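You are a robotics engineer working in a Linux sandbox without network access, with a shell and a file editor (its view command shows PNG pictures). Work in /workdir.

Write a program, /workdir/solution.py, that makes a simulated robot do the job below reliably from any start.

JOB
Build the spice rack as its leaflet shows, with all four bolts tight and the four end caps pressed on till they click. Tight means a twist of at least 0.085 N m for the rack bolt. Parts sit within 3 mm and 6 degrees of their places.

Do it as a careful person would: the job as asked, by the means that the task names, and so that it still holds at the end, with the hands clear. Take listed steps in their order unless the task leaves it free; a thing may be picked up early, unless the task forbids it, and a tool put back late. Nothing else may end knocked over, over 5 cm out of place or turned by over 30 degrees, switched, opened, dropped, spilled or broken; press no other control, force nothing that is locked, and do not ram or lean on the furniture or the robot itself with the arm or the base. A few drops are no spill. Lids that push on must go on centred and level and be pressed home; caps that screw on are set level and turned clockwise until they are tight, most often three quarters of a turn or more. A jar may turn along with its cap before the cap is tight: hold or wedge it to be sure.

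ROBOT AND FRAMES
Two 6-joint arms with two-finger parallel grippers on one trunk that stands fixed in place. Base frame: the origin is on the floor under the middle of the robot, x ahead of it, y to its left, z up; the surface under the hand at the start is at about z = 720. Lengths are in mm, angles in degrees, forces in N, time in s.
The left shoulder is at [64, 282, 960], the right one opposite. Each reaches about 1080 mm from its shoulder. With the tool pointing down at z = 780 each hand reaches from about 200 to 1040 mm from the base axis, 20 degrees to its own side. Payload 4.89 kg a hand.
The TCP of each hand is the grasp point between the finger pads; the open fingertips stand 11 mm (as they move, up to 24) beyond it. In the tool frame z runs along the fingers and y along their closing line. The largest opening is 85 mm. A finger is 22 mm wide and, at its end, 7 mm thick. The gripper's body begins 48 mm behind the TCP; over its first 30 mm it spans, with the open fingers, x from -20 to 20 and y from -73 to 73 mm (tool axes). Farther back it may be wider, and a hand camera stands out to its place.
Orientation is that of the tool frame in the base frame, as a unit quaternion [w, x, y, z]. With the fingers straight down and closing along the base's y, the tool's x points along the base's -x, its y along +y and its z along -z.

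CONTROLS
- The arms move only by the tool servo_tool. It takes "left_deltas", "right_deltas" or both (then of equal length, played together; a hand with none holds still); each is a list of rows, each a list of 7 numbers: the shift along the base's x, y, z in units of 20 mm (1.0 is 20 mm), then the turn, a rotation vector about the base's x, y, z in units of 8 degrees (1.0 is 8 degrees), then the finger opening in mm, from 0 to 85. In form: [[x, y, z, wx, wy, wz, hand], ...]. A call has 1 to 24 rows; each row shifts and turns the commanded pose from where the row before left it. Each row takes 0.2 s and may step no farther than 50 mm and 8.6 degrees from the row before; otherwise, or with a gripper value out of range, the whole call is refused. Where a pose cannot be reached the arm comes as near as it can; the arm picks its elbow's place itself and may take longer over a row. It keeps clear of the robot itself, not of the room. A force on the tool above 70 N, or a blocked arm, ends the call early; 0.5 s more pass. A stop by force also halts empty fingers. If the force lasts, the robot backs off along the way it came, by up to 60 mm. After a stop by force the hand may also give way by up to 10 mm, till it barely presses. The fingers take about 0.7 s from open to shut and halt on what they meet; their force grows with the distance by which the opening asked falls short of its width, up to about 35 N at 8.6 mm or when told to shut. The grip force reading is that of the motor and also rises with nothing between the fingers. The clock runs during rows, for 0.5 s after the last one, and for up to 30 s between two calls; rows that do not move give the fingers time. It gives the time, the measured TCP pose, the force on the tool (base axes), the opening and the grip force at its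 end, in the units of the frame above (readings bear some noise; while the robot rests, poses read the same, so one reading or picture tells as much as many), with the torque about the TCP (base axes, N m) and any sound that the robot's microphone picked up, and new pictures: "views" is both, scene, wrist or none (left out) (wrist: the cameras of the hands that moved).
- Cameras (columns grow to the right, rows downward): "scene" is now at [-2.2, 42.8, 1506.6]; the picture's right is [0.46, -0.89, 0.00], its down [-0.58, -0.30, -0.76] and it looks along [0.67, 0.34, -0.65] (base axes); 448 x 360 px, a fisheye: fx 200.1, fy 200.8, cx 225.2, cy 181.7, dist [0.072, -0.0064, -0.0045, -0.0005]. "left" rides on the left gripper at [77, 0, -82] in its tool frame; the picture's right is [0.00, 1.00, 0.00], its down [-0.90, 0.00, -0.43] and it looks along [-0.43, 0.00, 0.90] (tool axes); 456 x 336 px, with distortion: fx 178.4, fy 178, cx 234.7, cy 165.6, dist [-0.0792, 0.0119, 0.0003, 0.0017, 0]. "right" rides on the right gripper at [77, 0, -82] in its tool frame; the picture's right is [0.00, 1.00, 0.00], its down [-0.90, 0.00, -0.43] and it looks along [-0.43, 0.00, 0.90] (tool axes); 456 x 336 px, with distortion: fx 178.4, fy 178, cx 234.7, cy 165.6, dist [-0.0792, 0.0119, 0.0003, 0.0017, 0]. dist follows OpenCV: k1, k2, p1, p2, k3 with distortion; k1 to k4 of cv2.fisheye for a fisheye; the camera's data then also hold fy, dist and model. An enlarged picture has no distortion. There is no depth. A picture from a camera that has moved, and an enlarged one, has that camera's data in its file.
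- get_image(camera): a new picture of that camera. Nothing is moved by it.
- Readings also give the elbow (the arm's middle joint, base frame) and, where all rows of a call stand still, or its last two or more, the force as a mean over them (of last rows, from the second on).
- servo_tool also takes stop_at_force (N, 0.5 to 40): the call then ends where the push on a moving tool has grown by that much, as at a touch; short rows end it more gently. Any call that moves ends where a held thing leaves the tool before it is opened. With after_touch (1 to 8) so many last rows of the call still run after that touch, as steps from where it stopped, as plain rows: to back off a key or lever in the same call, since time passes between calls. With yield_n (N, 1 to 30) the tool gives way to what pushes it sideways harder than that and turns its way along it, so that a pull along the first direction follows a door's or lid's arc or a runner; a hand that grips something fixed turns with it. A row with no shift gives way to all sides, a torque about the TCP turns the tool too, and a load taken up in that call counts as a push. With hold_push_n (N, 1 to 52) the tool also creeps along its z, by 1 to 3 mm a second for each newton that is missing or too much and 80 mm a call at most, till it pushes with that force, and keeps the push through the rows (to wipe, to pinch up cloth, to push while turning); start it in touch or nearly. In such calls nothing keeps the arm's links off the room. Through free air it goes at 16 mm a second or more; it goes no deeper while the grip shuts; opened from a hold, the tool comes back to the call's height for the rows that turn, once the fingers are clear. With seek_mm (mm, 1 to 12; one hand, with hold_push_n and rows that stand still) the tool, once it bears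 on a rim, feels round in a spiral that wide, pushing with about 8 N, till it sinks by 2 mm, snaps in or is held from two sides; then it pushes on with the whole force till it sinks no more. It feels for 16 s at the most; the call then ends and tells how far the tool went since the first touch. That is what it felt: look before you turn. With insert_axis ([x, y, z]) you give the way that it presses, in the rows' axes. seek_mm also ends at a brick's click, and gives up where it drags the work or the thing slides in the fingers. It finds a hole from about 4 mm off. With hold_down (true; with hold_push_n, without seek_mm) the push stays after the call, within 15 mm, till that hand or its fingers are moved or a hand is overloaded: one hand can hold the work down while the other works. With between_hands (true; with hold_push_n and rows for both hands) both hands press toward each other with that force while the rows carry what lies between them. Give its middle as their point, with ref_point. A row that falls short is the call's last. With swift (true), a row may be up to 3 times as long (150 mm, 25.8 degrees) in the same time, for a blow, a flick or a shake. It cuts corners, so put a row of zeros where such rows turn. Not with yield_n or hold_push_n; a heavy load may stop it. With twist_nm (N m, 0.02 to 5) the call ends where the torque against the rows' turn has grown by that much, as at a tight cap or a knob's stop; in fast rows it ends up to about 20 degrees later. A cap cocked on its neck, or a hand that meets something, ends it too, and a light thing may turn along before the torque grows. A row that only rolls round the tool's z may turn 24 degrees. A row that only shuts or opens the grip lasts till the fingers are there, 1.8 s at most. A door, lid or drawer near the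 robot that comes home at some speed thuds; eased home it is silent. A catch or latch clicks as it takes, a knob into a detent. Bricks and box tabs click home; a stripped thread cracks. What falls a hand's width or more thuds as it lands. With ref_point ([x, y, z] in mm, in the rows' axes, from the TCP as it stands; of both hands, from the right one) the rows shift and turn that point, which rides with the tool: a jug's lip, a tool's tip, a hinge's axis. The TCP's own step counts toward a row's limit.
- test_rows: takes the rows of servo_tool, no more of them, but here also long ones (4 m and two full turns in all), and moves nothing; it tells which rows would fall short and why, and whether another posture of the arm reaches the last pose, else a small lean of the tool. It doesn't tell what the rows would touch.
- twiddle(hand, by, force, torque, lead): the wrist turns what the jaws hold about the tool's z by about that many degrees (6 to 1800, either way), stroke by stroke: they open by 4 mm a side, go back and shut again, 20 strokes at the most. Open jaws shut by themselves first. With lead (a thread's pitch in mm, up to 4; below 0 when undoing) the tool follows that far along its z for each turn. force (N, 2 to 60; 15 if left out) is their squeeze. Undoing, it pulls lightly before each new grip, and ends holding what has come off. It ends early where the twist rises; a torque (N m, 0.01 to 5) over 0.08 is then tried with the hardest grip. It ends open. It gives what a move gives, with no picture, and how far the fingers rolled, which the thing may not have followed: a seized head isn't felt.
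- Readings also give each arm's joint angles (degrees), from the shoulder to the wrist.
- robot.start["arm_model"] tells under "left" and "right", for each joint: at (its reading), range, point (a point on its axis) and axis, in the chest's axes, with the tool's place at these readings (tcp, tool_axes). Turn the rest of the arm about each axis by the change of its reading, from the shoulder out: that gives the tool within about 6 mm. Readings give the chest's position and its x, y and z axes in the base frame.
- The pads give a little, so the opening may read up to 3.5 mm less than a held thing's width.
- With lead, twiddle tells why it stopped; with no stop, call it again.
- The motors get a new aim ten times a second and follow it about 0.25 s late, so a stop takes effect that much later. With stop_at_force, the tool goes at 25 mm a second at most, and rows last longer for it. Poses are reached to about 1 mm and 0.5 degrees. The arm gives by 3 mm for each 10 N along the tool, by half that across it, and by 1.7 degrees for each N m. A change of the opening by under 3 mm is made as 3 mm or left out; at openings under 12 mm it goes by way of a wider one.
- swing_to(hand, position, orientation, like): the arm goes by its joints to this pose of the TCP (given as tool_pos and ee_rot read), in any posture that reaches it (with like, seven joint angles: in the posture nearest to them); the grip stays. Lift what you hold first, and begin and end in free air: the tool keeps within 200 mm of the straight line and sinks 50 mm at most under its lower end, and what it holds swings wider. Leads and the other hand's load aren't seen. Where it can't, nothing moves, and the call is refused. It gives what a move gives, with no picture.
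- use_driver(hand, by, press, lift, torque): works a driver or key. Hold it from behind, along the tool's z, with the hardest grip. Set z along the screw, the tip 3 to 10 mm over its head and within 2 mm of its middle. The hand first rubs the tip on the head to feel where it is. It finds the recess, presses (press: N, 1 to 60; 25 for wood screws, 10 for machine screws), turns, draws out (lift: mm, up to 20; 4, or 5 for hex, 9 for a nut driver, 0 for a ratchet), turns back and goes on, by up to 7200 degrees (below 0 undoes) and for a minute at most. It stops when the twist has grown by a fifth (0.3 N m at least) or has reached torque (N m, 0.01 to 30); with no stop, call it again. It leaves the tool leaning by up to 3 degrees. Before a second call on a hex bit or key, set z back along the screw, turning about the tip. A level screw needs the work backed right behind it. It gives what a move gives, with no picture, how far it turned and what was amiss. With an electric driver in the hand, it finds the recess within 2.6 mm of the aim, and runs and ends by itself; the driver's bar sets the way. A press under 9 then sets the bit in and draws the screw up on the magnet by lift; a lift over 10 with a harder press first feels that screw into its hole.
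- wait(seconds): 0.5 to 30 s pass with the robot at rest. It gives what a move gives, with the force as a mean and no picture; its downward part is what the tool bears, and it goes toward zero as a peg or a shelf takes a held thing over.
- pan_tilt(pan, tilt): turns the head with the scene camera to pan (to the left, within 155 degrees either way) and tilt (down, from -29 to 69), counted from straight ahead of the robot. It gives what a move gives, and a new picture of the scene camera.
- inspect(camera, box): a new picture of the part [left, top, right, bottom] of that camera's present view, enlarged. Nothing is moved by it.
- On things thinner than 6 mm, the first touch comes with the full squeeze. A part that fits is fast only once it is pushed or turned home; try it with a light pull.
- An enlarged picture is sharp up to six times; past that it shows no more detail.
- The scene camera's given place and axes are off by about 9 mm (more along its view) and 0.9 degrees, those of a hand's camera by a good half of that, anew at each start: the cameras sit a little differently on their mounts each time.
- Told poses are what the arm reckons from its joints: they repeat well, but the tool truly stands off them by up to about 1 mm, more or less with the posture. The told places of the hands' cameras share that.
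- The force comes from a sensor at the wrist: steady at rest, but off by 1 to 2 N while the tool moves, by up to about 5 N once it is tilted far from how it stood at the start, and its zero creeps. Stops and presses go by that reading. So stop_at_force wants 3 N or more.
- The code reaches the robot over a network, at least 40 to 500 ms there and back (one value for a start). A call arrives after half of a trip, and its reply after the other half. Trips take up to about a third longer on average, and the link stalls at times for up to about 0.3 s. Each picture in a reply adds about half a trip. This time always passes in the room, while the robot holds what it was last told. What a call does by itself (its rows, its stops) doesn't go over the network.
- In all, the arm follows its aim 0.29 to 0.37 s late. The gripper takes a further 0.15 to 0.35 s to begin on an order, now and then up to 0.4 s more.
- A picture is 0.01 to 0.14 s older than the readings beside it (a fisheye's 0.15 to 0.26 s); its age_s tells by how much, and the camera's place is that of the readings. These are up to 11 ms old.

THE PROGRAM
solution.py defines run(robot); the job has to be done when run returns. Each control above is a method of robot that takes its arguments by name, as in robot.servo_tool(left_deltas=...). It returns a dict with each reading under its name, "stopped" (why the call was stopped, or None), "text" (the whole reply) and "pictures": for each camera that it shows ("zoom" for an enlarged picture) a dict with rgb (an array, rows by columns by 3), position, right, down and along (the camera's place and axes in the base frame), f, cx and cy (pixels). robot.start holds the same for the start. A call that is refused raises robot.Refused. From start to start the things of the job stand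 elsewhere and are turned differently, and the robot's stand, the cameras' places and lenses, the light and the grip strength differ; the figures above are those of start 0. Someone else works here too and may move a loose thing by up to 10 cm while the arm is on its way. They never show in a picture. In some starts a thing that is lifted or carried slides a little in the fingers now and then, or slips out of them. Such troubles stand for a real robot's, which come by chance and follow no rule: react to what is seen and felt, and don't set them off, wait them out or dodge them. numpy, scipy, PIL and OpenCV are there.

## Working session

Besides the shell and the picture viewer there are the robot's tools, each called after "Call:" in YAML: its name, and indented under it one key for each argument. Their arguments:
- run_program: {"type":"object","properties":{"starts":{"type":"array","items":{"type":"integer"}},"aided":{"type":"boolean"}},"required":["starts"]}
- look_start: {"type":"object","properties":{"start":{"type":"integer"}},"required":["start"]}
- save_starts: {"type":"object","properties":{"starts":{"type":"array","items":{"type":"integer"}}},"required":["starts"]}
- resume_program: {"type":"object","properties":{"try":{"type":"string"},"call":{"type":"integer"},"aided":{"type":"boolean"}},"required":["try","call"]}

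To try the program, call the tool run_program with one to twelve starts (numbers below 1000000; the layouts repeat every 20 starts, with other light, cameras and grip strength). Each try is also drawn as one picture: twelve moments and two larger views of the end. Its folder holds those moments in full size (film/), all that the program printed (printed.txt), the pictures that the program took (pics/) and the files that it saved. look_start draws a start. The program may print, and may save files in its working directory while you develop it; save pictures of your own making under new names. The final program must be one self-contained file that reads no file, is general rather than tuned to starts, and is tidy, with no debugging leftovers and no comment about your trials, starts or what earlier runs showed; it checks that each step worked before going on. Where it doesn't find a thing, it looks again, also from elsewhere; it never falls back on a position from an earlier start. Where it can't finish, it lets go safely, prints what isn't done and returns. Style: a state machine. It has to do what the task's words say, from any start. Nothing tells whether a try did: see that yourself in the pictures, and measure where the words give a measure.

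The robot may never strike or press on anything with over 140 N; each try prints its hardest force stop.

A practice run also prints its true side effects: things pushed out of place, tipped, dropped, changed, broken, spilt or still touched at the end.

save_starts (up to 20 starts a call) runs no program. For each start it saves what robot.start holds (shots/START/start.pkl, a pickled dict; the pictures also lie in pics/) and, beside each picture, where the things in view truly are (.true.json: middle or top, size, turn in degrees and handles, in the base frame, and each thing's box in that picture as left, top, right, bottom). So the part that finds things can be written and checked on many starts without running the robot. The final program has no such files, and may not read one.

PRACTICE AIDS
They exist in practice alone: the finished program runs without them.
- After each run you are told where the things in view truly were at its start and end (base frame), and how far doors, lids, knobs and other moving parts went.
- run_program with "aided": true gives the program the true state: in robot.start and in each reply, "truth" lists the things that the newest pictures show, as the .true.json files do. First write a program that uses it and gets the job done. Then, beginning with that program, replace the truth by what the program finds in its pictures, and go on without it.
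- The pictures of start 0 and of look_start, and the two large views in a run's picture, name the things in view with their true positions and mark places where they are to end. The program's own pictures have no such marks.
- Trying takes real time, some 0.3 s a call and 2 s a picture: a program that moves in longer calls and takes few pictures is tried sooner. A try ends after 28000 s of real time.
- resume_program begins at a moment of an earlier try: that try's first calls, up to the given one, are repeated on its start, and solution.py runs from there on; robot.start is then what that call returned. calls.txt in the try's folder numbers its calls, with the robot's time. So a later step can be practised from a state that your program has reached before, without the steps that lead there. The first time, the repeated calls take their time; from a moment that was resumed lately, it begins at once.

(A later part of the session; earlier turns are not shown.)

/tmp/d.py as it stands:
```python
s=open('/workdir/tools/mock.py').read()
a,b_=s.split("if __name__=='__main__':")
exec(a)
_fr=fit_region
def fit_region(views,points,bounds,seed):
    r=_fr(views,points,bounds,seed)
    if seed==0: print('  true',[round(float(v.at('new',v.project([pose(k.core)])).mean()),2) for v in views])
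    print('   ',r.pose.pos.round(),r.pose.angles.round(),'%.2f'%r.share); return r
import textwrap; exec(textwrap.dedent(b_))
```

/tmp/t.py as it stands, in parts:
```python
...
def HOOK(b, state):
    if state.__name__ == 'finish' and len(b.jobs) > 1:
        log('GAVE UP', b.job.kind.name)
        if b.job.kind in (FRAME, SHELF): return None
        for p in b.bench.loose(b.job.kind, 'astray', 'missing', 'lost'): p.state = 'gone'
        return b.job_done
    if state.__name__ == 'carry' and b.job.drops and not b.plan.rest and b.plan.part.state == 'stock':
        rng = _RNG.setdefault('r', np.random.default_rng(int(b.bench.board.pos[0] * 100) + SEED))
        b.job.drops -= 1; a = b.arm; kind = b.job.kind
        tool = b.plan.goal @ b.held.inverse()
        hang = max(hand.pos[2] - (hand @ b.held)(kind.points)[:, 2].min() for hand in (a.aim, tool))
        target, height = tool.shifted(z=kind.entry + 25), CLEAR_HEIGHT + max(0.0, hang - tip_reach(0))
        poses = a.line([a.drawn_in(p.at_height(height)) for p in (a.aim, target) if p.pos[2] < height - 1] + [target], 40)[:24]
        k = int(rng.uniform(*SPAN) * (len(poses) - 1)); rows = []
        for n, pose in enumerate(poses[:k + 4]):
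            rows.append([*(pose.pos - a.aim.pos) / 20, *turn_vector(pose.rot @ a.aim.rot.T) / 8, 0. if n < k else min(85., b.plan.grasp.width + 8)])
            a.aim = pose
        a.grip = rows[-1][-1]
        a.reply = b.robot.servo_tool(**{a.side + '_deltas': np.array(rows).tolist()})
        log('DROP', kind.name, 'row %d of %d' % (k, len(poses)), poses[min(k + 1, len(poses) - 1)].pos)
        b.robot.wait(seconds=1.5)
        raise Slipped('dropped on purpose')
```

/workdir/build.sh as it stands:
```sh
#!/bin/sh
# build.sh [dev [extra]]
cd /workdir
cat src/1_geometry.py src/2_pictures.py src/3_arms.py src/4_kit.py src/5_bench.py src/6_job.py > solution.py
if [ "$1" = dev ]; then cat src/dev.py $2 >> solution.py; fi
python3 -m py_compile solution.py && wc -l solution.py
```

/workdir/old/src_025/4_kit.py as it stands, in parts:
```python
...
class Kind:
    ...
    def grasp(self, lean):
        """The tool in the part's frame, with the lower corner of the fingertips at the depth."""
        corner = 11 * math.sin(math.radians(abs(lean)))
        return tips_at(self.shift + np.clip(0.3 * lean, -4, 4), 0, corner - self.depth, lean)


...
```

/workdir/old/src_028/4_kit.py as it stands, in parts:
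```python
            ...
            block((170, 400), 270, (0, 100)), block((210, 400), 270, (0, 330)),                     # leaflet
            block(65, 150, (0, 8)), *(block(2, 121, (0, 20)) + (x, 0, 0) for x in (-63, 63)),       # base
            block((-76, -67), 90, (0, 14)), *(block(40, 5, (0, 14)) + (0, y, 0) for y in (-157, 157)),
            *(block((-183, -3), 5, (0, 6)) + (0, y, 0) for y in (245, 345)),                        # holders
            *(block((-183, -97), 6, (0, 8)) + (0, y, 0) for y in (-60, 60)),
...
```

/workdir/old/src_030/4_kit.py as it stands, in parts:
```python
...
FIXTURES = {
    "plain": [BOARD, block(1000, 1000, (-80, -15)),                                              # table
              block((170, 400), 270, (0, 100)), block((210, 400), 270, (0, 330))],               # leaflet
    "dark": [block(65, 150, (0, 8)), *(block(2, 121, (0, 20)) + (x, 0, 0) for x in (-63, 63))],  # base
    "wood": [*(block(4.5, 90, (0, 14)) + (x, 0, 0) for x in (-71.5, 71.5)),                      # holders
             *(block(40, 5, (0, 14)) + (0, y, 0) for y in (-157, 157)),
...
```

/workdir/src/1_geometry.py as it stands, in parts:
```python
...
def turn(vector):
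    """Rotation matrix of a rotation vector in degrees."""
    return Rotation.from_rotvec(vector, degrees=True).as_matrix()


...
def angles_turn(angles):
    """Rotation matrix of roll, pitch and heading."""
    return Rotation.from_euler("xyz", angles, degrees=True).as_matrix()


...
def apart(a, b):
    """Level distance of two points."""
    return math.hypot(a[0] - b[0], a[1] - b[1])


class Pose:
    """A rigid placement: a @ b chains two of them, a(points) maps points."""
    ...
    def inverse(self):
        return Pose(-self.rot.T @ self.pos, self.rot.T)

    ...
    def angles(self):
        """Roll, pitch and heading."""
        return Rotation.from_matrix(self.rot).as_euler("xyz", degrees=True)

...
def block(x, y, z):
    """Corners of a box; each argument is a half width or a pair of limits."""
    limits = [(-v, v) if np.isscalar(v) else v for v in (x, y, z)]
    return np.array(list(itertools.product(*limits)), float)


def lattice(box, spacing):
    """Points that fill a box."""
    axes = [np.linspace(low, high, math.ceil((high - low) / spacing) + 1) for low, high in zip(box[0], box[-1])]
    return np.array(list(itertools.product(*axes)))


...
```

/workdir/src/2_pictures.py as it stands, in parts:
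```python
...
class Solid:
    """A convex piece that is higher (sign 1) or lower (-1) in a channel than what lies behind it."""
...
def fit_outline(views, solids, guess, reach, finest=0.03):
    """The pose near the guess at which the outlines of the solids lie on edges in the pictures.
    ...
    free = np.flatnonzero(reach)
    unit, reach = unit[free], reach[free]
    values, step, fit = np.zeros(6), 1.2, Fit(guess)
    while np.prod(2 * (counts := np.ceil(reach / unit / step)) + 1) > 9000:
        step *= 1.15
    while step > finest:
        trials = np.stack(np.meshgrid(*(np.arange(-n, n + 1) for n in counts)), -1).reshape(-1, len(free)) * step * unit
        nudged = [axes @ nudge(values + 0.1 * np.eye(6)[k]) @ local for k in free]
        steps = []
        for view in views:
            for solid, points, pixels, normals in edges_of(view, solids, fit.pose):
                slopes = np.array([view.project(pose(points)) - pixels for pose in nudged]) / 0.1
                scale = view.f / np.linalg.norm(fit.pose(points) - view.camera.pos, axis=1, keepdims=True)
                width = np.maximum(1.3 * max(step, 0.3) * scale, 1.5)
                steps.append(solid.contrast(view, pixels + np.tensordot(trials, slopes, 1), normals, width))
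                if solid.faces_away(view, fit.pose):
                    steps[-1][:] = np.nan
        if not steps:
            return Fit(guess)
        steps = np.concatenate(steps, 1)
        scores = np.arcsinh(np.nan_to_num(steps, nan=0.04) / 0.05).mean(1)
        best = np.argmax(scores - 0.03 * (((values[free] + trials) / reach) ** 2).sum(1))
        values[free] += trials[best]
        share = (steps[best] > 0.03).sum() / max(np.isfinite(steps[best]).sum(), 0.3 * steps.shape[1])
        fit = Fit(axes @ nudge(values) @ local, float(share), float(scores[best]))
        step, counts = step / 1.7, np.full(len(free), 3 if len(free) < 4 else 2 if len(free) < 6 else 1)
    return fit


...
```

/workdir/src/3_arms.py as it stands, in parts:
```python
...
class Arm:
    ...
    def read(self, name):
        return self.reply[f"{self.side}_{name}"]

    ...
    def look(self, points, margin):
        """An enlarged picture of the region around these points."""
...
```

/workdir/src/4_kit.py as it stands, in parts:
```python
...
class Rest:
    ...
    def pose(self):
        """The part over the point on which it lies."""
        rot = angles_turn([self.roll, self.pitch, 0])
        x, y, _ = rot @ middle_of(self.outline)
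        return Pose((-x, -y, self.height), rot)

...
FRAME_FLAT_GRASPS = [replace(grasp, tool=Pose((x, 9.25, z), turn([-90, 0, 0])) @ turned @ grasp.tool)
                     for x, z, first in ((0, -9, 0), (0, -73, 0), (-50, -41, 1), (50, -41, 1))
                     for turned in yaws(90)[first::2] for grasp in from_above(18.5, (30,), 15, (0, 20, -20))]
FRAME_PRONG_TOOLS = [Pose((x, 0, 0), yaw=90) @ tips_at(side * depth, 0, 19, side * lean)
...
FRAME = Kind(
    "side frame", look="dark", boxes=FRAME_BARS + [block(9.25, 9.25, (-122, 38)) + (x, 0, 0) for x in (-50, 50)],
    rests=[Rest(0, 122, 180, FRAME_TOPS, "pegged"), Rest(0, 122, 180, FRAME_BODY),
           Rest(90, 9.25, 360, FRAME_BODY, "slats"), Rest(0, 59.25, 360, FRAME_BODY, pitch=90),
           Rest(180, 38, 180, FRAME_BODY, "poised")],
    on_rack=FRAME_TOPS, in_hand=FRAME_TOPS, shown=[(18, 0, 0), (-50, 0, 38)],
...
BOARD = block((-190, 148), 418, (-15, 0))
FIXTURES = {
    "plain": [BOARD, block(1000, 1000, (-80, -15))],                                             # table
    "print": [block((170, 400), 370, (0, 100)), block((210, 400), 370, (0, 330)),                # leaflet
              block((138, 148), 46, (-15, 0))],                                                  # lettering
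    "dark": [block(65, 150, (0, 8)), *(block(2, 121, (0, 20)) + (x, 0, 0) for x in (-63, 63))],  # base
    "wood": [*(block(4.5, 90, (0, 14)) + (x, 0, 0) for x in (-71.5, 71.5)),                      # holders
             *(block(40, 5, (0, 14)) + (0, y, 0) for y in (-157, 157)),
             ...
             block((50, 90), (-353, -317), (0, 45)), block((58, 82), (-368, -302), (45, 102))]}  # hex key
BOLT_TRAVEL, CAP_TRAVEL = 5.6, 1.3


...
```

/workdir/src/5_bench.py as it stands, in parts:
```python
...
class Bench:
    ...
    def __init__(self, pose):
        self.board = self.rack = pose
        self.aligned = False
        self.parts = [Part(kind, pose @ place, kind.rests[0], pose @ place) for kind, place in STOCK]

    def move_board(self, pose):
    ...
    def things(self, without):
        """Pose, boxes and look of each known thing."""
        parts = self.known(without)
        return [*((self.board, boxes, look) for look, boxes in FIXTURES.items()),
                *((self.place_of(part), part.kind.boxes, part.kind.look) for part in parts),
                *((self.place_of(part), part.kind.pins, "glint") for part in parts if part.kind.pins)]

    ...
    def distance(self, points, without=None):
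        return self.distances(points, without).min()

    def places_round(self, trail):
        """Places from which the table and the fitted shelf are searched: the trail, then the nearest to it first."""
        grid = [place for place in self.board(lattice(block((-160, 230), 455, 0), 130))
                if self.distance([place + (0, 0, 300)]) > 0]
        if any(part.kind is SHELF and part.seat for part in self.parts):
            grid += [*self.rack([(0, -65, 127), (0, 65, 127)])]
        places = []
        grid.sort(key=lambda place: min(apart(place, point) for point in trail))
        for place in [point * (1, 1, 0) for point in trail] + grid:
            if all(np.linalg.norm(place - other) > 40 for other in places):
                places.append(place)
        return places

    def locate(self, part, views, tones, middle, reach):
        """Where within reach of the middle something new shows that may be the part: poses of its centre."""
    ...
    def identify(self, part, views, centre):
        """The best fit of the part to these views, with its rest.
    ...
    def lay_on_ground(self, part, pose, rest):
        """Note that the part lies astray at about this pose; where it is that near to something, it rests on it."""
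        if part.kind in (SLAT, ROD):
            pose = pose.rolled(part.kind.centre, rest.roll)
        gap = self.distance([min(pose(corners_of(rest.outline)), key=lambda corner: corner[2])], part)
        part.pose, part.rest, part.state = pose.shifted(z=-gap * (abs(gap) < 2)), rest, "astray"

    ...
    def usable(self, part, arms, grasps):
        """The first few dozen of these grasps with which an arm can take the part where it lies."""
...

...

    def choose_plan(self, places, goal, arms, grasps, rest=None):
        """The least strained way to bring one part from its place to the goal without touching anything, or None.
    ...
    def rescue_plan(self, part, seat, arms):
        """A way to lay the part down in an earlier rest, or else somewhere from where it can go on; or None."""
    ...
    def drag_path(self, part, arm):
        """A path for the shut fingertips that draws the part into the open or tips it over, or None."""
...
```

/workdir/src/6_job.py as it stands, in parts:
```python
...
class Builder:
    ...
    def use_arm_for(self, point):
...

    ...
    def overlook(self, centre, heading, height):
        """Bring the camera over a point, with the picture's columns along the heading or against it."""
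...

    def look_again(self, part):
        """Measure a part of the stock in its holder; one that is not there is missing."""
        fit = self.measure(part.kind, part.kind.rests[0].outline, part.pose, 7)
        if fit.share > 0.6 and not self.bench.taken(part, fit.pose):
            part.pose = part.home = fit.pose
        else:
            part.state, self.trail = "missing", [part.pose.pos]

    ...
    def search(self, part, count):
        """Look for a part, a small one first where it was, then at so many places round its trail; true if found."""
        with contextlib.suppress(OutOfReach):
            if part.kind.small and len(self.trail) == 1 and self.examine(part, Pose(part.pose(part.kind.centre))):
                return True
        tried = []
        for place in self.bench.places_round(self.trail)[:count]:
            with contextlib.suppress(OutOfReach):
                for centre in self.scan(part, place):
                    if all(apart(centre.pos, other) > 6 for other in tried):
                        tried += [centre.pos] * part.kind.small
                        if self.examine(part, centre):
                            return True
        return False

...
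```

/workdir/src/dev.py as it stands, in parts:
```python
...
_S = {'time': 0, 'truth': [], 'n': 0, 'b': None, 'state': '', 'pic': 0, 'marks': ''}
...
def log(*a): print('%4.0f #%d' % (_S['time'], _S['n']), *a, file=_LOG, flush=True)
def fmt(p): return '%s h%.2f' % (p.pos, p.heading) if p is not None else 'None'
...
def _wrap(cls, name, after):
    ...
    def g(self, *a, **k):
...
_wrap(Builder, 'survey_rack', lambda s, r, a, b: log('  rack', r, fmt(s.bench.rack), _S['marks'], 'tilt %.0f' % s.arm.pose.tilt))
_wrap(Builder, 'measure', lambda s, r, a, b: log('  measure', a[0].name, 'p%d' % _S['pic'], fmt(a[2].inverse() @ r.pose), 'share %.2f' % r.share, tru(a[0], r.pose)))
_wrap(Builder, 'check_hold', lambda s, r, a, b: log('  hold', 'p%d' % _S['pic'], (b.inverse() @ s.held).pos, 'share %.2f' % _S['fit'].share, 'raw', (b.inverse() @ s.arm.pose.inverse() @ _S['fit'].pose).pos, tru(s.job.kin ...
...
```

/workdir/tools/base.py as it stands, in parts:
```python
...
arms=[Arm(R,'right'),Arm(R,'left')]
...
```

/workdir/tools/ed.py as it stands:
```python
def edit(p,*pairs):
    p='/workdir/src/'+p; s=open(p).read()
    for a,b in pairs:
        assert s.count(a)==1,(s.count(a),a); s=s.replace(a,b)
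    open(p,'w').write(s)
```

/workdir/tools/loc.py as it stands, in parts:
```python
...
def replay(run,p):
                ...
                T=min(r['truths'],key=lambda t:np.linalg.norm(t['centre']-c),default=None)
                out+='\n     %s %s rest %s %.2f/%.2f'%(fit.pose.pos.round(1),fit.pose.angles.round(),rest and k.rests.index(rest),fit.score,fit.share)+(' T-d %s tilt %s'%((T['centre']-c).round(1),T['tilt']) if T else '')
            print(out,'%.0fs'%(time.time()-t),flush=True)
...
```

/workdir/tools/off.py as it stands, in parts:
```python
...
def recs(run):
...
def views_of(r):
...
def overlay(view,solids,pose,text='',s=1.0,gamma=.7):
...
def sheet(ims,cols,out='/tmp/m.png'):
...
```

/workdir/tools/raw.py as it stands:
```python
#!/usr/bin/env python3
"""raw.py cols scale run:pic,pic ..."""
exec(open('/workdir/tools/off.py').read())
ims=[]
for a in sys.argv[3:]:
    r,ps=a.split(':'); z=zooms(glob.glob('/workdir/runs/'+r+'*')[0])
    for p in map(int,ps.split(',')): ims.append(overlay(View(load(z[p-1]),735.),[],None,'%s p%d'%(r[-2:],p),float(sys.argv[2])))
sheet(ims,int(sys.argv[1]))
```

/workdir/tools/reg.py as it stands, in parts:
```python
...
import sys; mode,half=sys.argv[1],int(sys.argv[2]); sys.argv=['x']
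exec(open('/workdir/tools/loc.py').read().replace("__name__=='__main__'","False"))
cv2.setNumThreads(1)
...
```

```bash
cd /workdir && python3 - <<'EOF'
exec(open('/workdir/tools/ed.py').read())
edit('2_pictures.py',
('''        steps = []
        for view in views:''','''        steps, facing = [], 0
        for view in views:'''),
('''                    steps[-1][:] = np.nan
        if not steps:''','''                    steps[-1][:] = np.nan
                else:
                    facing += len(points)
        if not facing:'''),
('0.3 * steps.shape[1])','0.3 * facing)'))
edit('4_kit.py',
('''    "plain": [BOARD, block(1000, 1000, (-80, -15))],                                             # table
    "print": [block((170, 400), 370, (0, 100)), block((210, 400), 370, (0, 330)),                # leaflet
              block((138, 148), 46, (-15, 0))],                                                  # lettering
''','''    "plain": [BOARD, block(1000, 1000, (-80, -15)),                                              # table
              block((270, 400), 1000, (150, 260))],                                              # leaflet's top
    "print": [block((138, 148), 46, (-15, 0))],                                                  # lettering
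'''),
('''BOLT_TRAVEL, CAP_TRAVEL = 5.6, 1.3
''','''# The leaflet leans loose behind the board. Till it is measured, the hands keep out of all the room where it may be.
LEAFLET_ROOM = [block((170, 400), 370, (0, 100)), block((210, 400), 370, (0, 330))]
LEAFLET_PLACE = Pose((230, 40, -15), turn([0, -62, 0]))
LEAFLET_FACE, LEAFLET_BOX = Solid(block((0, 297), 210, 0), "light"), block((-6, 303), 216, (-150, 6))
BOLT_TRAVEL, CAP_TRAVEL = 5.6, 1.3
'''))
edit('5_bench.py',
('''        self.aligned = False
''','''        self.aligned = False
        self.leaflet = None
'''),
('''in FIXTURES.items()),
''','''in FIXTURES.items()),
                (self.leaflet, [LEAFLET_BOX], "print") if self.leaflet else (self.board, LEAFLET_ROOM, "print"),
'''),
('''        grid = [place for place in self.board(lattice(block((-160, 230), 455, 0), 130))
                if self.distance([place + (0, 0, 300)]) > 0]
''','''        grid = [*self.board(lattice(block((-150, 130), 455, 0), 140))]
'''))
edit('6_job.py',
('''    def look_again(self, part):''','''    def survey_leaflet(self):
        bench, guess = self.bench, self.bench.board @ LEAFLET_PLACE
        self.use_arm_for(guess.pos)
        bench.leaflet, self.arm.grip = None, 12.0
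        self.overlook(guess.pos - 170 * bench.board.rot[:, 0], bench.board.yaw, 370)
        view = self.arm.look(guess(LEAFLET_FACE.corners), 100)
        fit = fit_outline([view], [LEAFLET_FACE], guess, (80, 130, 0, 0, 0, 18))
        bench.leaflet = fit.pose if fit.share > 0.5 else None

    def look_again(self, part):'''),
('''        tried = []
        for place in''','''        self.survey_leaflet()
        tried = []
        for place in'''))
EOF
cat > /tmp/lf4.py <<'EOF'
exec(open('/workdir/tools/off.py').read())
import time
ims=[]
for s in (10,13,18,0,7,4,3,15):
    run='/workdir/runs/041_start%d'%s
    R=[r for r in recs(run) if r.get('locate') and r['reach']>100]
    board=Pose(*R[0]['board'])
    V=[views_of(r)[0] for r in R]
    V.sort(key=lambda v:apart(v.camera.pos,board((43,40,0))))
    for v in V[:2]:
        t=time.time()
        g=fit_outline([v],[LEAFLET_FACE],board@LEAFLET_PLACE,(80,130,0,0,0,18))
        r=board.inverse()@g.pose
        print(s,board.inverse()(v.camera.pos).round(),'wrist',r.pos[:2],'%.1f'%r.yaw,'%.2f %.2f'%(g.score,g.share),'%.1fs'%(time.time()-t))
        ims+= [overlay(v,[LEAFLET_FACE],g.pose,str(s),.6,1)]
sheet(ims,4)
EOF
python3 /tmp/lf4.py
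```

```text
10 [ 10.  49. 377.] wrist [260.95 127.86] -1.6 0.92 0.48 0.1s
10 [ 80.  62. 377.] wrist [258.77  68.92] -1.9 1.61 0.84 0.0s
13 [ 16.  84. 355.] wrist [266.82 -12.38] -4.1 1.10 0.70 0.1s
13 [ 17.  85. 356.] wrist [266.8  -12.24] -4.0 1.08 0.71 0.1s
18 [-18. -16. 328.] wrist [187.67  19.24] 5.1 1.11 0.65 0.1s
18 [-18. -16. 328.] wrist [187.7   19.33] 5.1 1.10 0.64 0.1s
0 [-160.   -1.  373.] wrist [225.25 -29.57] 7.6 1.47 0.73 0.0s
0 [ 50. 255. 375.] wrist [219.39  -8.03] 7.5 1.73 1.00 0.0s
7 [ 12.  48. 370.] wrist [209.37 100.32] -5.3 1.59 0.78 0.1s
7 [ 59. 144. 370.] wrist [208.93 100.47] -5.3 1.57 0.79 0.1s
4 [  4. 115. 380.] wrist [212.44  48.59] -8.6 1.85 0.94 0.0s
4 [ 67. 181. 381.] wrist [211.88  48.82] -8.7 1.93 1.00 0.0s
3 [-160.    6.  371.] wrist [217.69 -40.81] 0.1 1.25 0.60 0.0s
3 [ 53. 262. 368.] wrist [213.24  -1.66] -0.3 2.10 1.00 0.0s
15 [ -56. -114.  373.] wrist [218.56  73.67] -9.6 1.63 0.92 0.1s
15 [-160.    4.  374.] wrist [210.33  22.88] -9.9 1.09 0.59 0.0s
```

View /tmp/m.png

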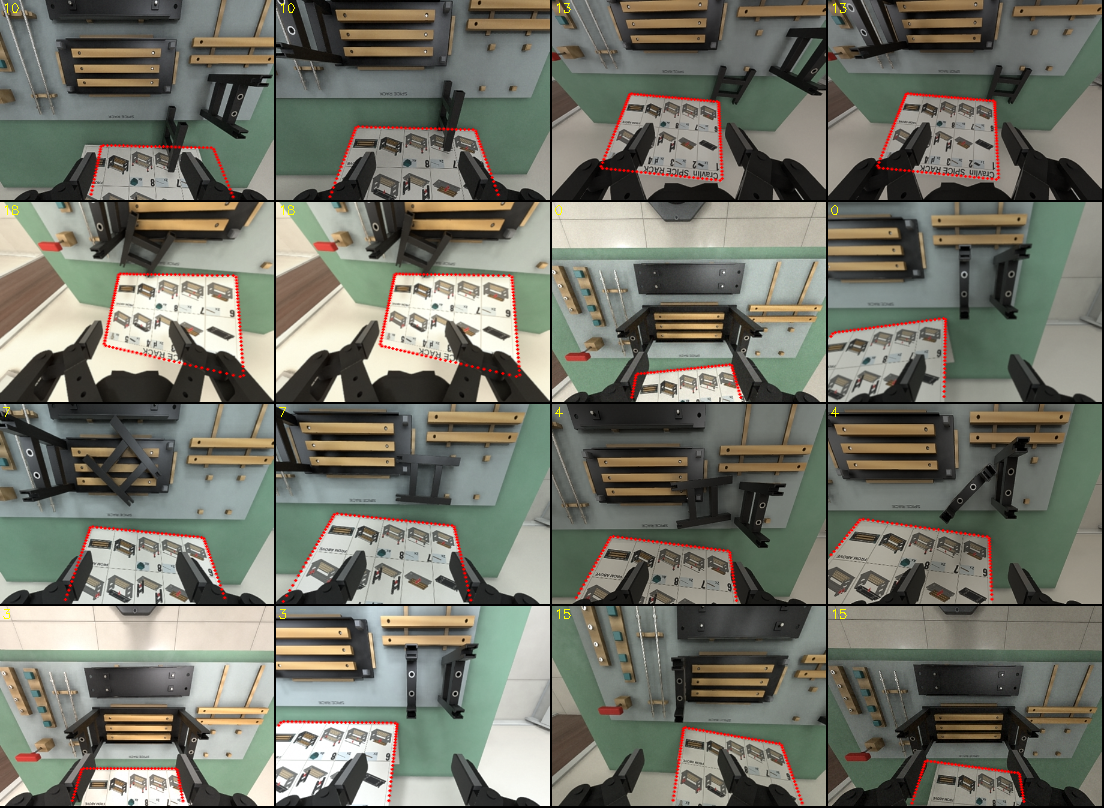

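```bash
cd /workdir && sed -i 's/bench.leaflet = fit.pose if fit.share > 0.5 else None/bench.leaflet = fit.pose if fit.share > 0.6 else None/' src/6_job.py && cat > /tmp/pl.py <<'EOF'
__name__='x'
exec(open('/workdir/tools/loc.py').read())
LF={'10':(258.8,68.9,-1.9),'13':(266.8,-12.3,-4),'18':(187.7,19.3,5.1),'7':(209,100,-5.3)}
out={}
for a in sys.argv[1:]:
    run,ps=a.split(':')
    for p in map(int,ps.split(',')):
        r,b,part,V=replay('041_start'+run,p); k=part.kind
        x,y,h=LF[run]; b.leaflet=b.board@Pose((x,y,-15),yaw=h)@Pose(rot=LEAFLET_PLACE.rot)
        f=b.locate(part,V,r['tones'],r['middle'],r['reach'])
        if r['reach']>100 or not f: print(run,p,'scan',[q.pos.round() for q in f]); continue
        fit,rest=b.identify(part,V,f[0])
        print(run,p,len(V),fit.pose.pos.round(),fit.pose.angles.round(),k.rests.index(rest),'%.2f/%.2f'%(fit.score,fit.share),flush=True)
        b.lay_on_ground(part,fit.pose,rest)
        seat=b.rack@Pose((0,135 if any(q.seat and q.kind is FRAME for q in b.parts) else -135,130))
        A=arms[1:]
        plan=b.choose_plan({part:part.pose},seat,A,k.grasps) or b.rescue_plan(part,seat,A)
        print('    usable',len(b.usable(part,A,k.grasps+k.rescues)),'plan',plan and (plan.rest and k.rests.index(plan.rest),plan.goal.pos.round(),[round((q@plan.grasp.tool).tilt) for q in (plan.start,plan.goal)]),'drag',bool(b.drag_path(part,A[0])))
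EOF
python3 /tmp/pl.py 10:41,45,54,56,119 13:33,91 18:41,78 7:75
```

```text
10 41 scan [array([809., 182.,  64.])]
10 45 4 [890. 183.  49.] [-180.   82.  179.] 3 1.06/0.85
    usable 8 plan (3, array([780., 222.,  59.]), [8, 0]) drag False
10 54 scan [array([844., 186.,  58.])]
10 56 2 [806. 185.  60.] [  2.  82. 180.] 3 1.09/0.71
    usable 0 plan None drag True
10 119 3 [890. 181.  48.] [-177.   82. -180.] 3 1.01/0.84
    usable 8 plan (3, array([780., 222.,  59.]), [8, 0]) drag False
13 33 scan [array([1001.,  304.,    9.])]
13 91 2 [1049.  299.   -2.] [97.  1. 85.] 2 0.88/0.68
    usable 2 plan (2, array([840., 130.,  36.]), [13, 20]) drag True
18 41 4 [ 946. -117.   12.] [103.   5.  69.] 2 0.97/0.84
    usable 0 plan None drag True
18 78 4 [ 948. -115.   12.] [103.   6.  67.] 2 0.92/0.83
    usable 0 plan None drag False
7 75 3 [686. 128.  19.] [92. -0. -3.] 2 1.16/0.84
    usable 26 plan (1, array([700., 160., 122.]), [32, 60]) drag False
```

```bash
cd /workdir && sed -i 's/for grasp in from_above(18.5, (30,), 15, (0, 20, -20))\]/for grasp in from_above(18.5, (30,), 15, range(-36, 37, 18))]/' src/4_kit.py && python3 /tmp/pl.py 18:41,78 13:91; sed -n '194,198p;214,217p' runs/041_start7/calls.txt | cut -c1-200; python3 tools/raw.py 3 0.8 041_start7:59,60,61,41,42,43
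```

```text
18 41 4 [ 946. -117.   12.] [103.   5.  69.] 2 0.97/0.84
    usable 2 plan (2, array([810., -42.,  36.]), [23, 36]) drag True
18 78 4 [ 948. -115.   12.] [103.   6.  67.] 2 0.92/0.83
    usable 1 plan (2, array([840.,  29.,  36.]), [24, 36]) drag False
13 91 2 [1049.  299.   -2.] [97.  1. 85.] 2 0.88/0.68
    usable 4 plan (2, array([840., 130.,  36.]), [11, 18]) drag True
194 583.7 s servo_tool
195 586.7 s servo_tool
196 588.0 s servo_tool
197 589.9 s servo_tool
198 591.0 s servo_tool
214 675.6 s servo_tool
215 677.0 s servo_tool
216 679.0 s servo_tool
217 680.4 s servo_tool
```

View /tmp/m.png

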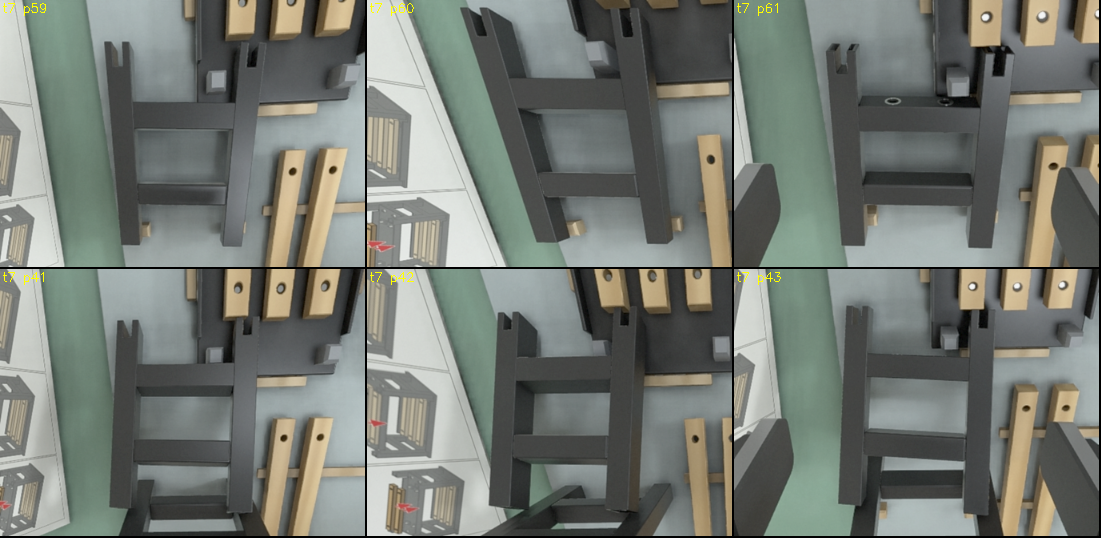

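```bash
cd /workdir && python3 - <<'EOF'
exec(open('/workdir/tools/ed.py').read())
edit('4_kit.py',
('''for x in (-63, 63))],  # base
''','''for x in (-63, 63)),   # base
             *(block(7, 7, (8, 28)) + (x, y, 0) for x in (-50, 50) for y in (-135, 135))],
'''))
EOF
cat > /tmp/pl2.py <<'EOF'
__name__='x'
exec(open('/workdir/tools/loc.py').read())
r,b,part,V=replay('041_start7',75); k=FRAME
rng=np.random.default_rng(0)
for n in range(5):
    part.pose=Pose(np.array((686.4,128.4,18.8))+rng.normal(0,.2,3),angles_turn(np.array([92,0,-3])+rng.normal(0,.3,3))); part.rest=k.rests[2]; part.state='astray'
    seat=b.rack@Pose((0,135,130)); A=arms[1:]; t=time.time()
    U=b.usable(part,A,k.grasps+k.rescues)
    plan=b.rescue_plan(part,seat,A)
    print(len(U),sum(u in FRAME_FLAT_GRASPS for u in U),plan and (k.rests.index(plan.rest),plan.goal.pos.round(),round(plan.goal.heading),[round((q@plan.grasp.tool).tilt) for q in (plan.start,plan.goal)]),'%.0fs'%(time.time()-t))
EOF
python3 /tmp/pl2.py; N=30 python3 tools/mc.py flat,flat2,side,side2
```

```text
16 16 (1, array([700., 160., 122.]), 135, [38, 54]) 2s
16 16 (1, array([700., 160., 122.]), 135, [38, 54]) 2s
16 16 (1, array([700., 160., 122.]), 135, [38, 54]) 2s
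16 16 (1, array([700., 160., 122.]), 135, [38, 54]) 2s
16 16 (1, array([700., 160., 122.]), 135, [38, 54]) 2s
flat {'rest1': 19, 'rest2': 11} 64s
flat2 {'rest2': 14, 'rest1': 16} 53s
side {'rest1': 24, 'rest2': 5, 'rest3': 1} 52s
side2 {'rest2': 13, 'rest1': 17} 49s
```

```bash
cd /workdir && cat > /tmp/sc.py <<'EOF'
DROPS = {'side frame': 2}
SPAN = (0.05, 0.6)
SEED = 11
REAL_LIMIT = 3000
def SKIP(k, j):
    return k >= 5
EOF
python3 - <<'EOF'
s=open('/workdir/src/dev.py').read()
s=s.replace("_wrap(Builder, 'measure',","_wrap(Builder, 'survey_leaflet', lambda s, r, a, b: log('  leaflet p%d' % _S['pic'], fmt(s.bench.board.inverse() @ _S['fit'].pose), 'share %.2f' % _S['fit'].share))\n_wrap(Builder, 'measure',")
open('/workdir/src/dev.py','w').write(s)
EOF
sed "s/ and b.plan.part.state == 'stock'//" src/drops2.py > /tmp/d.py; cat /tmp/sc.py /tmp/d.py > /tmp/t.py && ./build.sh dev /tmp/t.py
```

```text
2129 solution.py
```

Call:
run_program:
  starts: [10,13,18,7,1,6]
  aided: true

```text
start 10: the program did not end by itself; ended at 1967 s after 535 calls; force stops 0; side effects: none; picture: runs/042_start10/film.png
truly, at the start (base frame, mm): bamboo slat middle [495.0, 325.0, 748.0], turned -90.0 degrees; bamboo slat middle [531.0, 325.0, 748.0], turned -90.0 degrees; bamboo slat middle [567.0, 325.0, 748.0], turned -90.0 degrees; bamboo slat middle [603.0, 325.0, 748.0], turned -90.0 degrees; bamboo slat middle [639.0, 325.0, 748.0], turned -90.0 degrees; side frame middle [732.0, 380.0, 815.0], turned -90.0 degrees; guard rod middle [640.0, -170.0, 754.0], turned 0.0 degrees; side frame middle [732.0, 290.0, 815.0], turned -90.0 degrees; guard rod middle [640.0, -210.0, 754.0], turned 0.0 degrees; upper shelf middle [520.0, 30.0, 755.0],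 turned -90.0 degrees; rack bolt middle [500.0, -335.0, 749.0], turned -90.0 degrees; end cap middle [505.0, -272.0, 748.0], turned -90.0 degrees; rack bolt middle [535.0, -335.0, 749.0], turned -90.0 degrees; end cap middle [553.0, -272.0, 748.0], turned -90.0 degrees; rack bolt middle [570.0, -335.0, 749.0], turned -90.0 degrees; end cap middle [601.0, -272.0, 748.0], turned -90.0 degrees
truly, at the end (base frame, mm): bamboo slat middle [694.0, 29.0, 755.0], turned -90.0 degrees; bamboo slat middle [661.0, 30.0, 755.0], turned -90.0 degrees; bamboo slat middle [626.0, 30.0, 755.0], turned -90.0 degrees; bamboo slat middle [603.0, 325.0, 748.0], turned -90.0 degrees; bamboo slat middle [639.0, 325.0, 748.0], turned -90.0 degrees; side frame middle [836.0, 120.0, 741.0], turned 180.0 degrees; guard rod middle [640.0, -170.0, 754.0], turned 0.0 degrees; side frame middle [660.0, -105.0, 823.0], turned -90.0 degrees; guard rod middle [640.0, -210.0, 754.0], turned 0.0 degrees; upper shelf middle [520.0, 30.0, 755.0], turned -90.0 degrees; end cap middle [505.0, -272.0, 748.0], turned -90.0 degrees; end cap middle [553.0, -272.0, 748.0], turned -90.0 degrees; end cap middle [601.0, -272.0, 748.0], turned -90.0 degrees; end cap middle [649.0, -272.0, 748.0], turned -90.0 degrees
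trouble with the side frame: dropped on purpose
trouble with the side frame: dropped on purpose
trouble with the side frame: the side frame is not found
trouble with the side frame: no side frame can be taken

start 13: the program ran to its end; ended at 1781 s after 505 calls; force stops 0; side effects: none; picture: runs/042_start13/film.png
truly, at the start (base frame, mm): bamboo slat middle [645.0, 375.0, 748.0], turned -90.0 degrees; bamboo slat middle [681.0, 375.0, 748.0], turned -90.0 degrees; bamboo slat middle [717.0, 375.0, 748.0], turned -90.0 degrees; bamboo slat middle [753.0, 375.0, 748.0], turned -90.0 degrees; bamboo slat middle [789.0, 375.0, 748.0], turned -90.0 degrees; side frame middle [882.0, 430.0, 815.0], turned -90.0 degrees; guard rod middle [790.0, -120.0, 754.0], turned 0.0 degrees; side frame middle [882.0, 340.0, 815.0], turned -90.0 degrees; guard rod middle [790.0, -160.0, 754.0], turned 0.0 degrees; upper shelf middle [670.0, 80.0, 755.0], turned -90.0 degrees; end cap middle [655.0, -222.0, 748.0], turned -90.0 degrees; rack bolt middle [685.0, -285.0, 749.0], turned -90.0 degrees; end cap middle [703.0, -222.0, 748.0], turned -90.0 degrees; rack bolt middle [720.0, -285.0, 749.0], turned -90.0 degrees; end cap middle [751.0, -222.0, 748.0], turned -90.0 degrees; end cap middle [799.0, -222.0, 748.0], turned -90.0 degrees
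truly, at the end (base frame, mm): bamboo slat middle [844.0, 80.0, 755.0], turned -90.0 degrees; bamboo slat middle [810.0, 80.0, 755.0], turned -90.0 degrees; bamboo slat middle [776.0, 80.0, 755.0], turned -90.0 degrees; bamboo slat middle [753.0, 375.0, 748.0], turned -90.0 degrees; bamboo slat middle [789.0, 375.0, 748.0], turned -90.0 degrees; side frame middle [811.0, -55.0, 823.0], turned -90.0 degrees; guard rod middle [790.0, -120.0, 754.0], turned 0.0 degrees; side frame middle [1010.0, 227.0, 789.0], turned -91.0 degrees; guard rod middle [790.0, -160.0, 754.0], turned 0.0 degrees; upper shelf middle [670.0, 80.0, 755.0], turned -90.0 degrees; rack bolt middle [650.0, -285.0, 749.0], turned -90.0 degrees; end cap middle [655.0, -222.0, 748.0], turned -90.0 degrees; rack bolt middle [685.0, -285.0, 749.0], turned -90.0 degrees; end cap middle [703.0, -222.0, 748.0], turned -90.0 degrees; rack bolt middle [720.0, -285.0, 749.0], turned -90.0 degrees; end cap middle [751.0, -222.0, 748.0], turned -90.0 degrees
trouble with the side frame: dropped on purpose
trouble with the side frame: dropped on purpose
trouble with the side frame: the side frame is not found
not done: fit the side frame at [  0. 135.] of the rack

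start 18: the program ran to its end; ended at 1980 s after 555 calls; force stops 0; side effects: sr frame0 was dropped, not set down; picture: runs/042_start18/film.png
truly, at the start (base frame, mm): bamboo slat middle [645.0, 275.0, 748.0], turned -90.0 degrees; bamboo slat middle [681.0, 275.0, 748.0], turned -90.0 degrees; bamboo slat middle [717.0, 275.0, 748.0], turned -90.0 degrees; bamboo slat middle [753.0, 275.0, 748.0], turned -90.0 degrees; bamboo slat middle [789.0, 275.0, 748.0], turned -90.0 degrees; side frame middle [882.0, 330.0, 815.0], turned -90.0 degrees; guard rod middle [790.0, -220.0, 754.0], turned 0.0 degrees; side frame middle [882.0, 240.0, 815.0], turned -90.0 degrees; guard rod middle [790.0, -260.0, 754.0], turned 0.0 degrees; upper shelf middle [670.0, -20.0, 755.0], turned -90.0 degrees; end cap middle [655.0, -322.0, 748.0], turned -90.0 degrees; end cap middle [703.0, -322.0, 748.0], turned -90.0 degrees; end cap middle [751.0, -322.0, 748.0], turned -90.0 degrees; end cap middle [799.0, -322.0, 748.0], turned -90.0 degrees; spice rack base middle [810.0, -20.0, 750.0], turned -90.0 degrees; spice rack board middle [790.0, -20.0, 747.0], turned -90.0 degrees
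truly, at the end (base frame, mm): bamboo slat middle [844.0, -21.0, 755.0], turned 90.0 degrees; bamboo slat middle [810.0, -20.0, 755.0], turned -90.0 degrees; bamboo slat middle [775.0, -20.0, 755.0], turned -90.0 degrees; bamboo slat middle [753.0, 275.0, 748.0], turned -90.0 degrees; bamboo slat middle [788.0, 275.0, 748.0], turned -91.0 degrees; side frame middle [810.0, 115.0, 823.0], turned -90.0 degrees; guard rod middle [790.0, -220.0, 754.0], turned 0.0 degrees; side frame middle [809.0, -155.0, 823.0], turned -90.0 degrees; guard rod middle [790.0, -260.0, 754.0], turned 0.0 degrees; upper shelf middle [670.0, -20.0, 755.0], turned -90.0 degrees; end cap middle [655.0, -322.0, 748.0], turned -90.0 degrees; end cap middle [703.0, -322.0, 748.0], turned -90.0 degrees; end cap middle [751.0, -322.0, 748.0], turned -90.0 degrees; end cap middle [799.0, -322.0, 748.0], turned -90.0 degrees
trouble with the side frame: dropped on purpose
trouble with the side frame: dropped on purpose
trouble with the side frame: the fingers did not get hold of the side frame
trouble with the side frame: dropped on purpose
trouble with the side frame: dropped on purpose
the spice rack is built

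start 7: the program ran to its end; ended at 1245 s after 403 calls; force stops 0; side effects: none; picture: runs/042_start7/film.png
truly, at the start (base frame, mm): bamboo slat middle [445.0, 275.0, 748.0], turned -90.0 degrees; bamboo slat middle [481.0, 275.0, 748.0], turned -90.0 degrees; bamboo slat middle [517.0, 275.0, 748.0], turned -90.0 degrees; bamboo slat middle [553.0, 275.0, 748.0], turned -90.0 degrees; bamboo slat middle [589.0, 275.0, 748.0], turned -90.0 degrees; side frame middle [682.0, 330.0, 815.0], turned -90.0 degrees; guard rod middle [590.0, -220.0, 754.0], turned 0.0 degrees; side frame middle [682.0, 240.0, 815.0], turned -90.0 degrees; guard rod middle [590.0, -260.0, 754.0], turned 0.0 degrees; upper shelf middle [470.0, -20.0, 755.0], turned -90.0 degrees; rack bolt middle [450.0, -385.0, 749.0], turned -90.0 degrees; end cap middle [455.0, -322.0, 748.0], turned -90.0 degrees; rack bolt middle [485.0, -385.0, 749.0], turned -90.0 degrees; end cap middle [503.0, -322.0, 748.0], turned -90.0 degrees; rack bolt middle [520.0, -385.0, 749.0], turned -90.0 degrees; end cap middle [551.0, -322.0, 748.0], turned -90.0 degrees
truly, at the end (base frame, mm): bamboo slat middle [644.0, -21.0, 755.0], turned -90.0 degrees; bamboo slat middle [610.0, -20.0, 755.0], turned -90.0 degrees; bamboo slat middle [576.0, -21.0, 755.0], turned -90.0 degrees; bamboo slat middle [547.0, 278.0, 748.0], turned -90.0 degrees; bamboo slat middle [575.0, 279.0, 748.0], turned -86.0 degrees; side frame middle [610.0, -155.0, 823.0], turned 90.0 degrees; guard rod middle [590.0, -220.0, 754.0], turned 0.0 degrees; side frame middle [517.0, 256.0, 762.0], turned 0.0 degrees; guard rod middle [590.0, -260.0, 754.0], turned 0.0 degrees; upper shelf middle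 [470.0, -20.0, 755.0], turned -90.0 degrees; end cap middle [455.0, -322.0, 748.0], turned -90.0 degrees; rack bolt middle [485.0, -385.0, 749.0], turned -90.0 degrees; end cap middle [503.0, -322.0, 748.0], turned -90.0 degrees; rack bolt middle [520.0, -385.0, 749.0], turned -90.0 degrees; end cap middle [551.0, -322.0, 748.0], turned -90.0 degrees; rack bolt middle [555.0, -385.0, 749.0], turned -90.0 degrees
trouble with the side frame: dropped on purpose
trouble with the side frame: dropped on purpose
trouble with the side frame: the fingers did not get hold of the side frame
trouble with the side frame: dropped on purpose
trouble with the side frame: dropped on purpose
trouble with the side frame: the left arm did not get to [445. 316.  57.]
trouble with the side frame: the left arm did not get to [445. 316.  57.]
trouble with the side frame: the left arm did not get to [445. 316.  57.]
trouble with the side frame: the left arm did not get to [445. 316.  57.]
trouble with the side frame: the left arm did not get to [445. 316.  57.]
trouble with the side frame: the left arm did not get to [445. 316.  57.]
trouble with the side frame: the left arm did not get to [445. 316.  57.]
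trouble with the side frame: the left arm did not get to [445. 316.  57.]
trouble with the side frame: the left arm did not get to [445. 316.  57.]
trouble with the side frame: the left arm did not get to [445. 316.  57.]
trouble with the side frame: the left arm did not get to [445. 316.  57.]
trouble with the side frame: the left arm did not get to [445. 316.  57.]
trouble with the side frame: the left arm did not get to [445. 316.  57.]
trouble with the side frame: the left arm did not get to [445. 316.  57.]
trouble with the side frame: the left arm did not get to [445. 316.  57.]
not done: fit the side frame at [  0. 135.] of the rack

start 1: the program ran to its end; ended at 886 s after 307 calls; force stops 0; side effects: sr frame0 was dropped, not set down; sr frame1 was dropped, not set down; picture: runs/042_start1/film.png
truly, at the start (base frame, mm): bamboo slat middle [495.0, 275.0, 748.0], turned -90.0 degrees; bamboo slat middle [531.0, 275.0, 748.0], turned -90.0 degrees; bamboo slat middle [567.0, 275.0, 748.0], turned -90.0 degrees; bamboo slat middle [603.0, 275.0, 748.0], turned -90.0 degrees; bamboo slat middle [639.0, 275.0, 748.0], turned -90.0 degrees; side frame middle [732.0, 330.0, 815.0], turned -90.0 degrees; guard rod middle [640.0, -220.0, 754.0], turned 0.0 degrees; side frame middle [732.0, 240.0, 815.0], turned -90.0 degrees; guard rod middle [640.0, -260.0, 754.0], turned 0.0 degrees; upper shelf middle [520.0, -20.0, 755.0], turned -90.0 degrees; rack bolt middle [500.0, -385.0, 749.0], turned -90.0 degrees; end cap middle [505.0, -322.0, 748.0], turned -90.0 degrees; rack bolt middle [535.0, -385.0, 749.0], turned -90.0 degrees; end cap middle [553.0, -322.0, 748.0], turned -90.0 degrees; rack bolt middle [570.0, -385.0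, 749.0], turned -90.0 degrees; end cap middle [601.0, -322.0, 748.0], turned -90.0 degrees
truly, at the end (base frame, mm): bamboo slat middle [694.0, -21.0, 755.0], turned -90.0 degrees; bamboo slat middle [660.0, -21.0, 755.0], turned -90.0 degrees; bamboo slat middle [626.0, -20.0, 755.0], turned -90.0 degrees; bamboo slat middle [601.0, 275.0, 748.0], turned -92.0 degrees; bamboo slat middle [626.0, 275.0, 748.0], turned -96.0 degrees; side frame middle [660.0, -155.0, 823.0], turned -90.0 degrees; guard rod middle [640.0, -220.0, 754.0], turned 0.0 degrees; side frame middle [661.0, 115.0, 823.0], turned 90.0 degrees; guard rod middle [640.0, -260.0, 754.0], turned 0.0 degrees; upper shelf middle [520.0, -20.0, 755.0], turned -90.0 degrees; end cap middle [505.0, -322.0, 748.0], turned -90.0 degrees; end cap middle [553.0, -322.0, 748.0], turned -90.0 degrees; end cap middle [601.0, -322.0, 748.0], turned -90.0 degrees; end cap middle [649.0, -322.0, 748.0], turned -90.0 degrees
trouble with the side frame: dropped on purpose
trouble with the side frame: dropped on purpose
trouble with the side frame: dropped on purpose
trouble with the side frame: dropped on purpose
the spice rack is built

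start 6: the program did not end by itself; ended at 1917 s after 552 calls; force stops 0; side effects: none; picture: runs/042_start6/film.png
truly, at the start (base frame, mm): bamboo slat middle [445.0, 425.0, 748.0], turned -90.0 degrees; bamboo slat middle [481.0, 425.0, 748.0], turned -90.0 degrees; bamboo slat middle [517.0, 425.0, 748.0], turned -90.0 degrees; bamboo slat middle [553.0, 425.0, 748.0], turned -90.0 degrees; bamboo slat middle [589.0, 425.0, 748.0], turned -90.0 degrees; side frame middle [682.0, 480.0, 815.0], turned -90.0 degrees; guard rod middle [590.0, -70.0, 754.0], turned 0.0 degrees; side frame middle [682.0, 390.0, 815.0], turned -90.0 degrees; guard rod middle [590.0, -110.0, 754.0], turned 0.0 degrees; upper shelf middle [470.0, 130.0, 755.0], turned -90.0 degrees; rack bolt middle [450.0, -235.0, 749.0], turned -90.0 degrees; end cap middle [455.0, -172.0, 748.0], turned -90.0 degrees; end cap middle [503.0, -172.0, 748.0], turned -90.0 degrees; end cap middle [551.0, -172.0, 748.0], turned -90.0 degrees; end cap middle [599.0, -172.0, 748.0], turned -90.0 degrees; red hex key middle [680.0, -205.0, 787.0], turned 0.0 degrees
truly, at the end (base frame, mm): bamboo slat middle [644.0, 129.0, 755.0], turned -90.0 degrees; bamboo slat middle [610.0, 130.0, 755.0], turned 90.0 degrees; bamboo slat middle [576.0, 130.0, 755.0], turned -90.0 degrees; bamboo slat middle [553.0, 425.0, 748.0], turned -90.0 degrees; bamboo slat middle [589.0, 425.0, 748.0], turned -90.0 degrees; side frame middle [610.0, -5.0, 823.0], turned -90.0 degrees; guard rod middle [590.0, -70.0, 754.0], turned 0.0 degrees; side frame middle [795.0, 163.0, 740.0], turned -180.0 degrees; guard rod middle [590.0, -110.0, 754.0], turned 0.0 degrees; upper shelf middle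 [470.0, 130.0, 755.0], turned -90.0 degrees; end cap middle [455.0, -172.0, 748.0], turned -90.0 degrees; end cap middle [503.0, -172.0, 748.0], turned -90.0 degrees; end cap middle [551.0, -172.0, 748.0], turned -90.0 degrees; end cap middle [599.0, -172.0, 748.0], turned -90.0 degrees; spice rack board middle [590.0, 130.0, 747.0], turned -90.0 degrees; spice rack base middle [610.0, 130.0, 750.0], turned -90.0 degrees
trouble with the slat: the part left the fingers
trouble with the side frame: dropped on purpose
trouble with the side frame: dropped on purpose
trouble with the side frame: the side frame is not found
```

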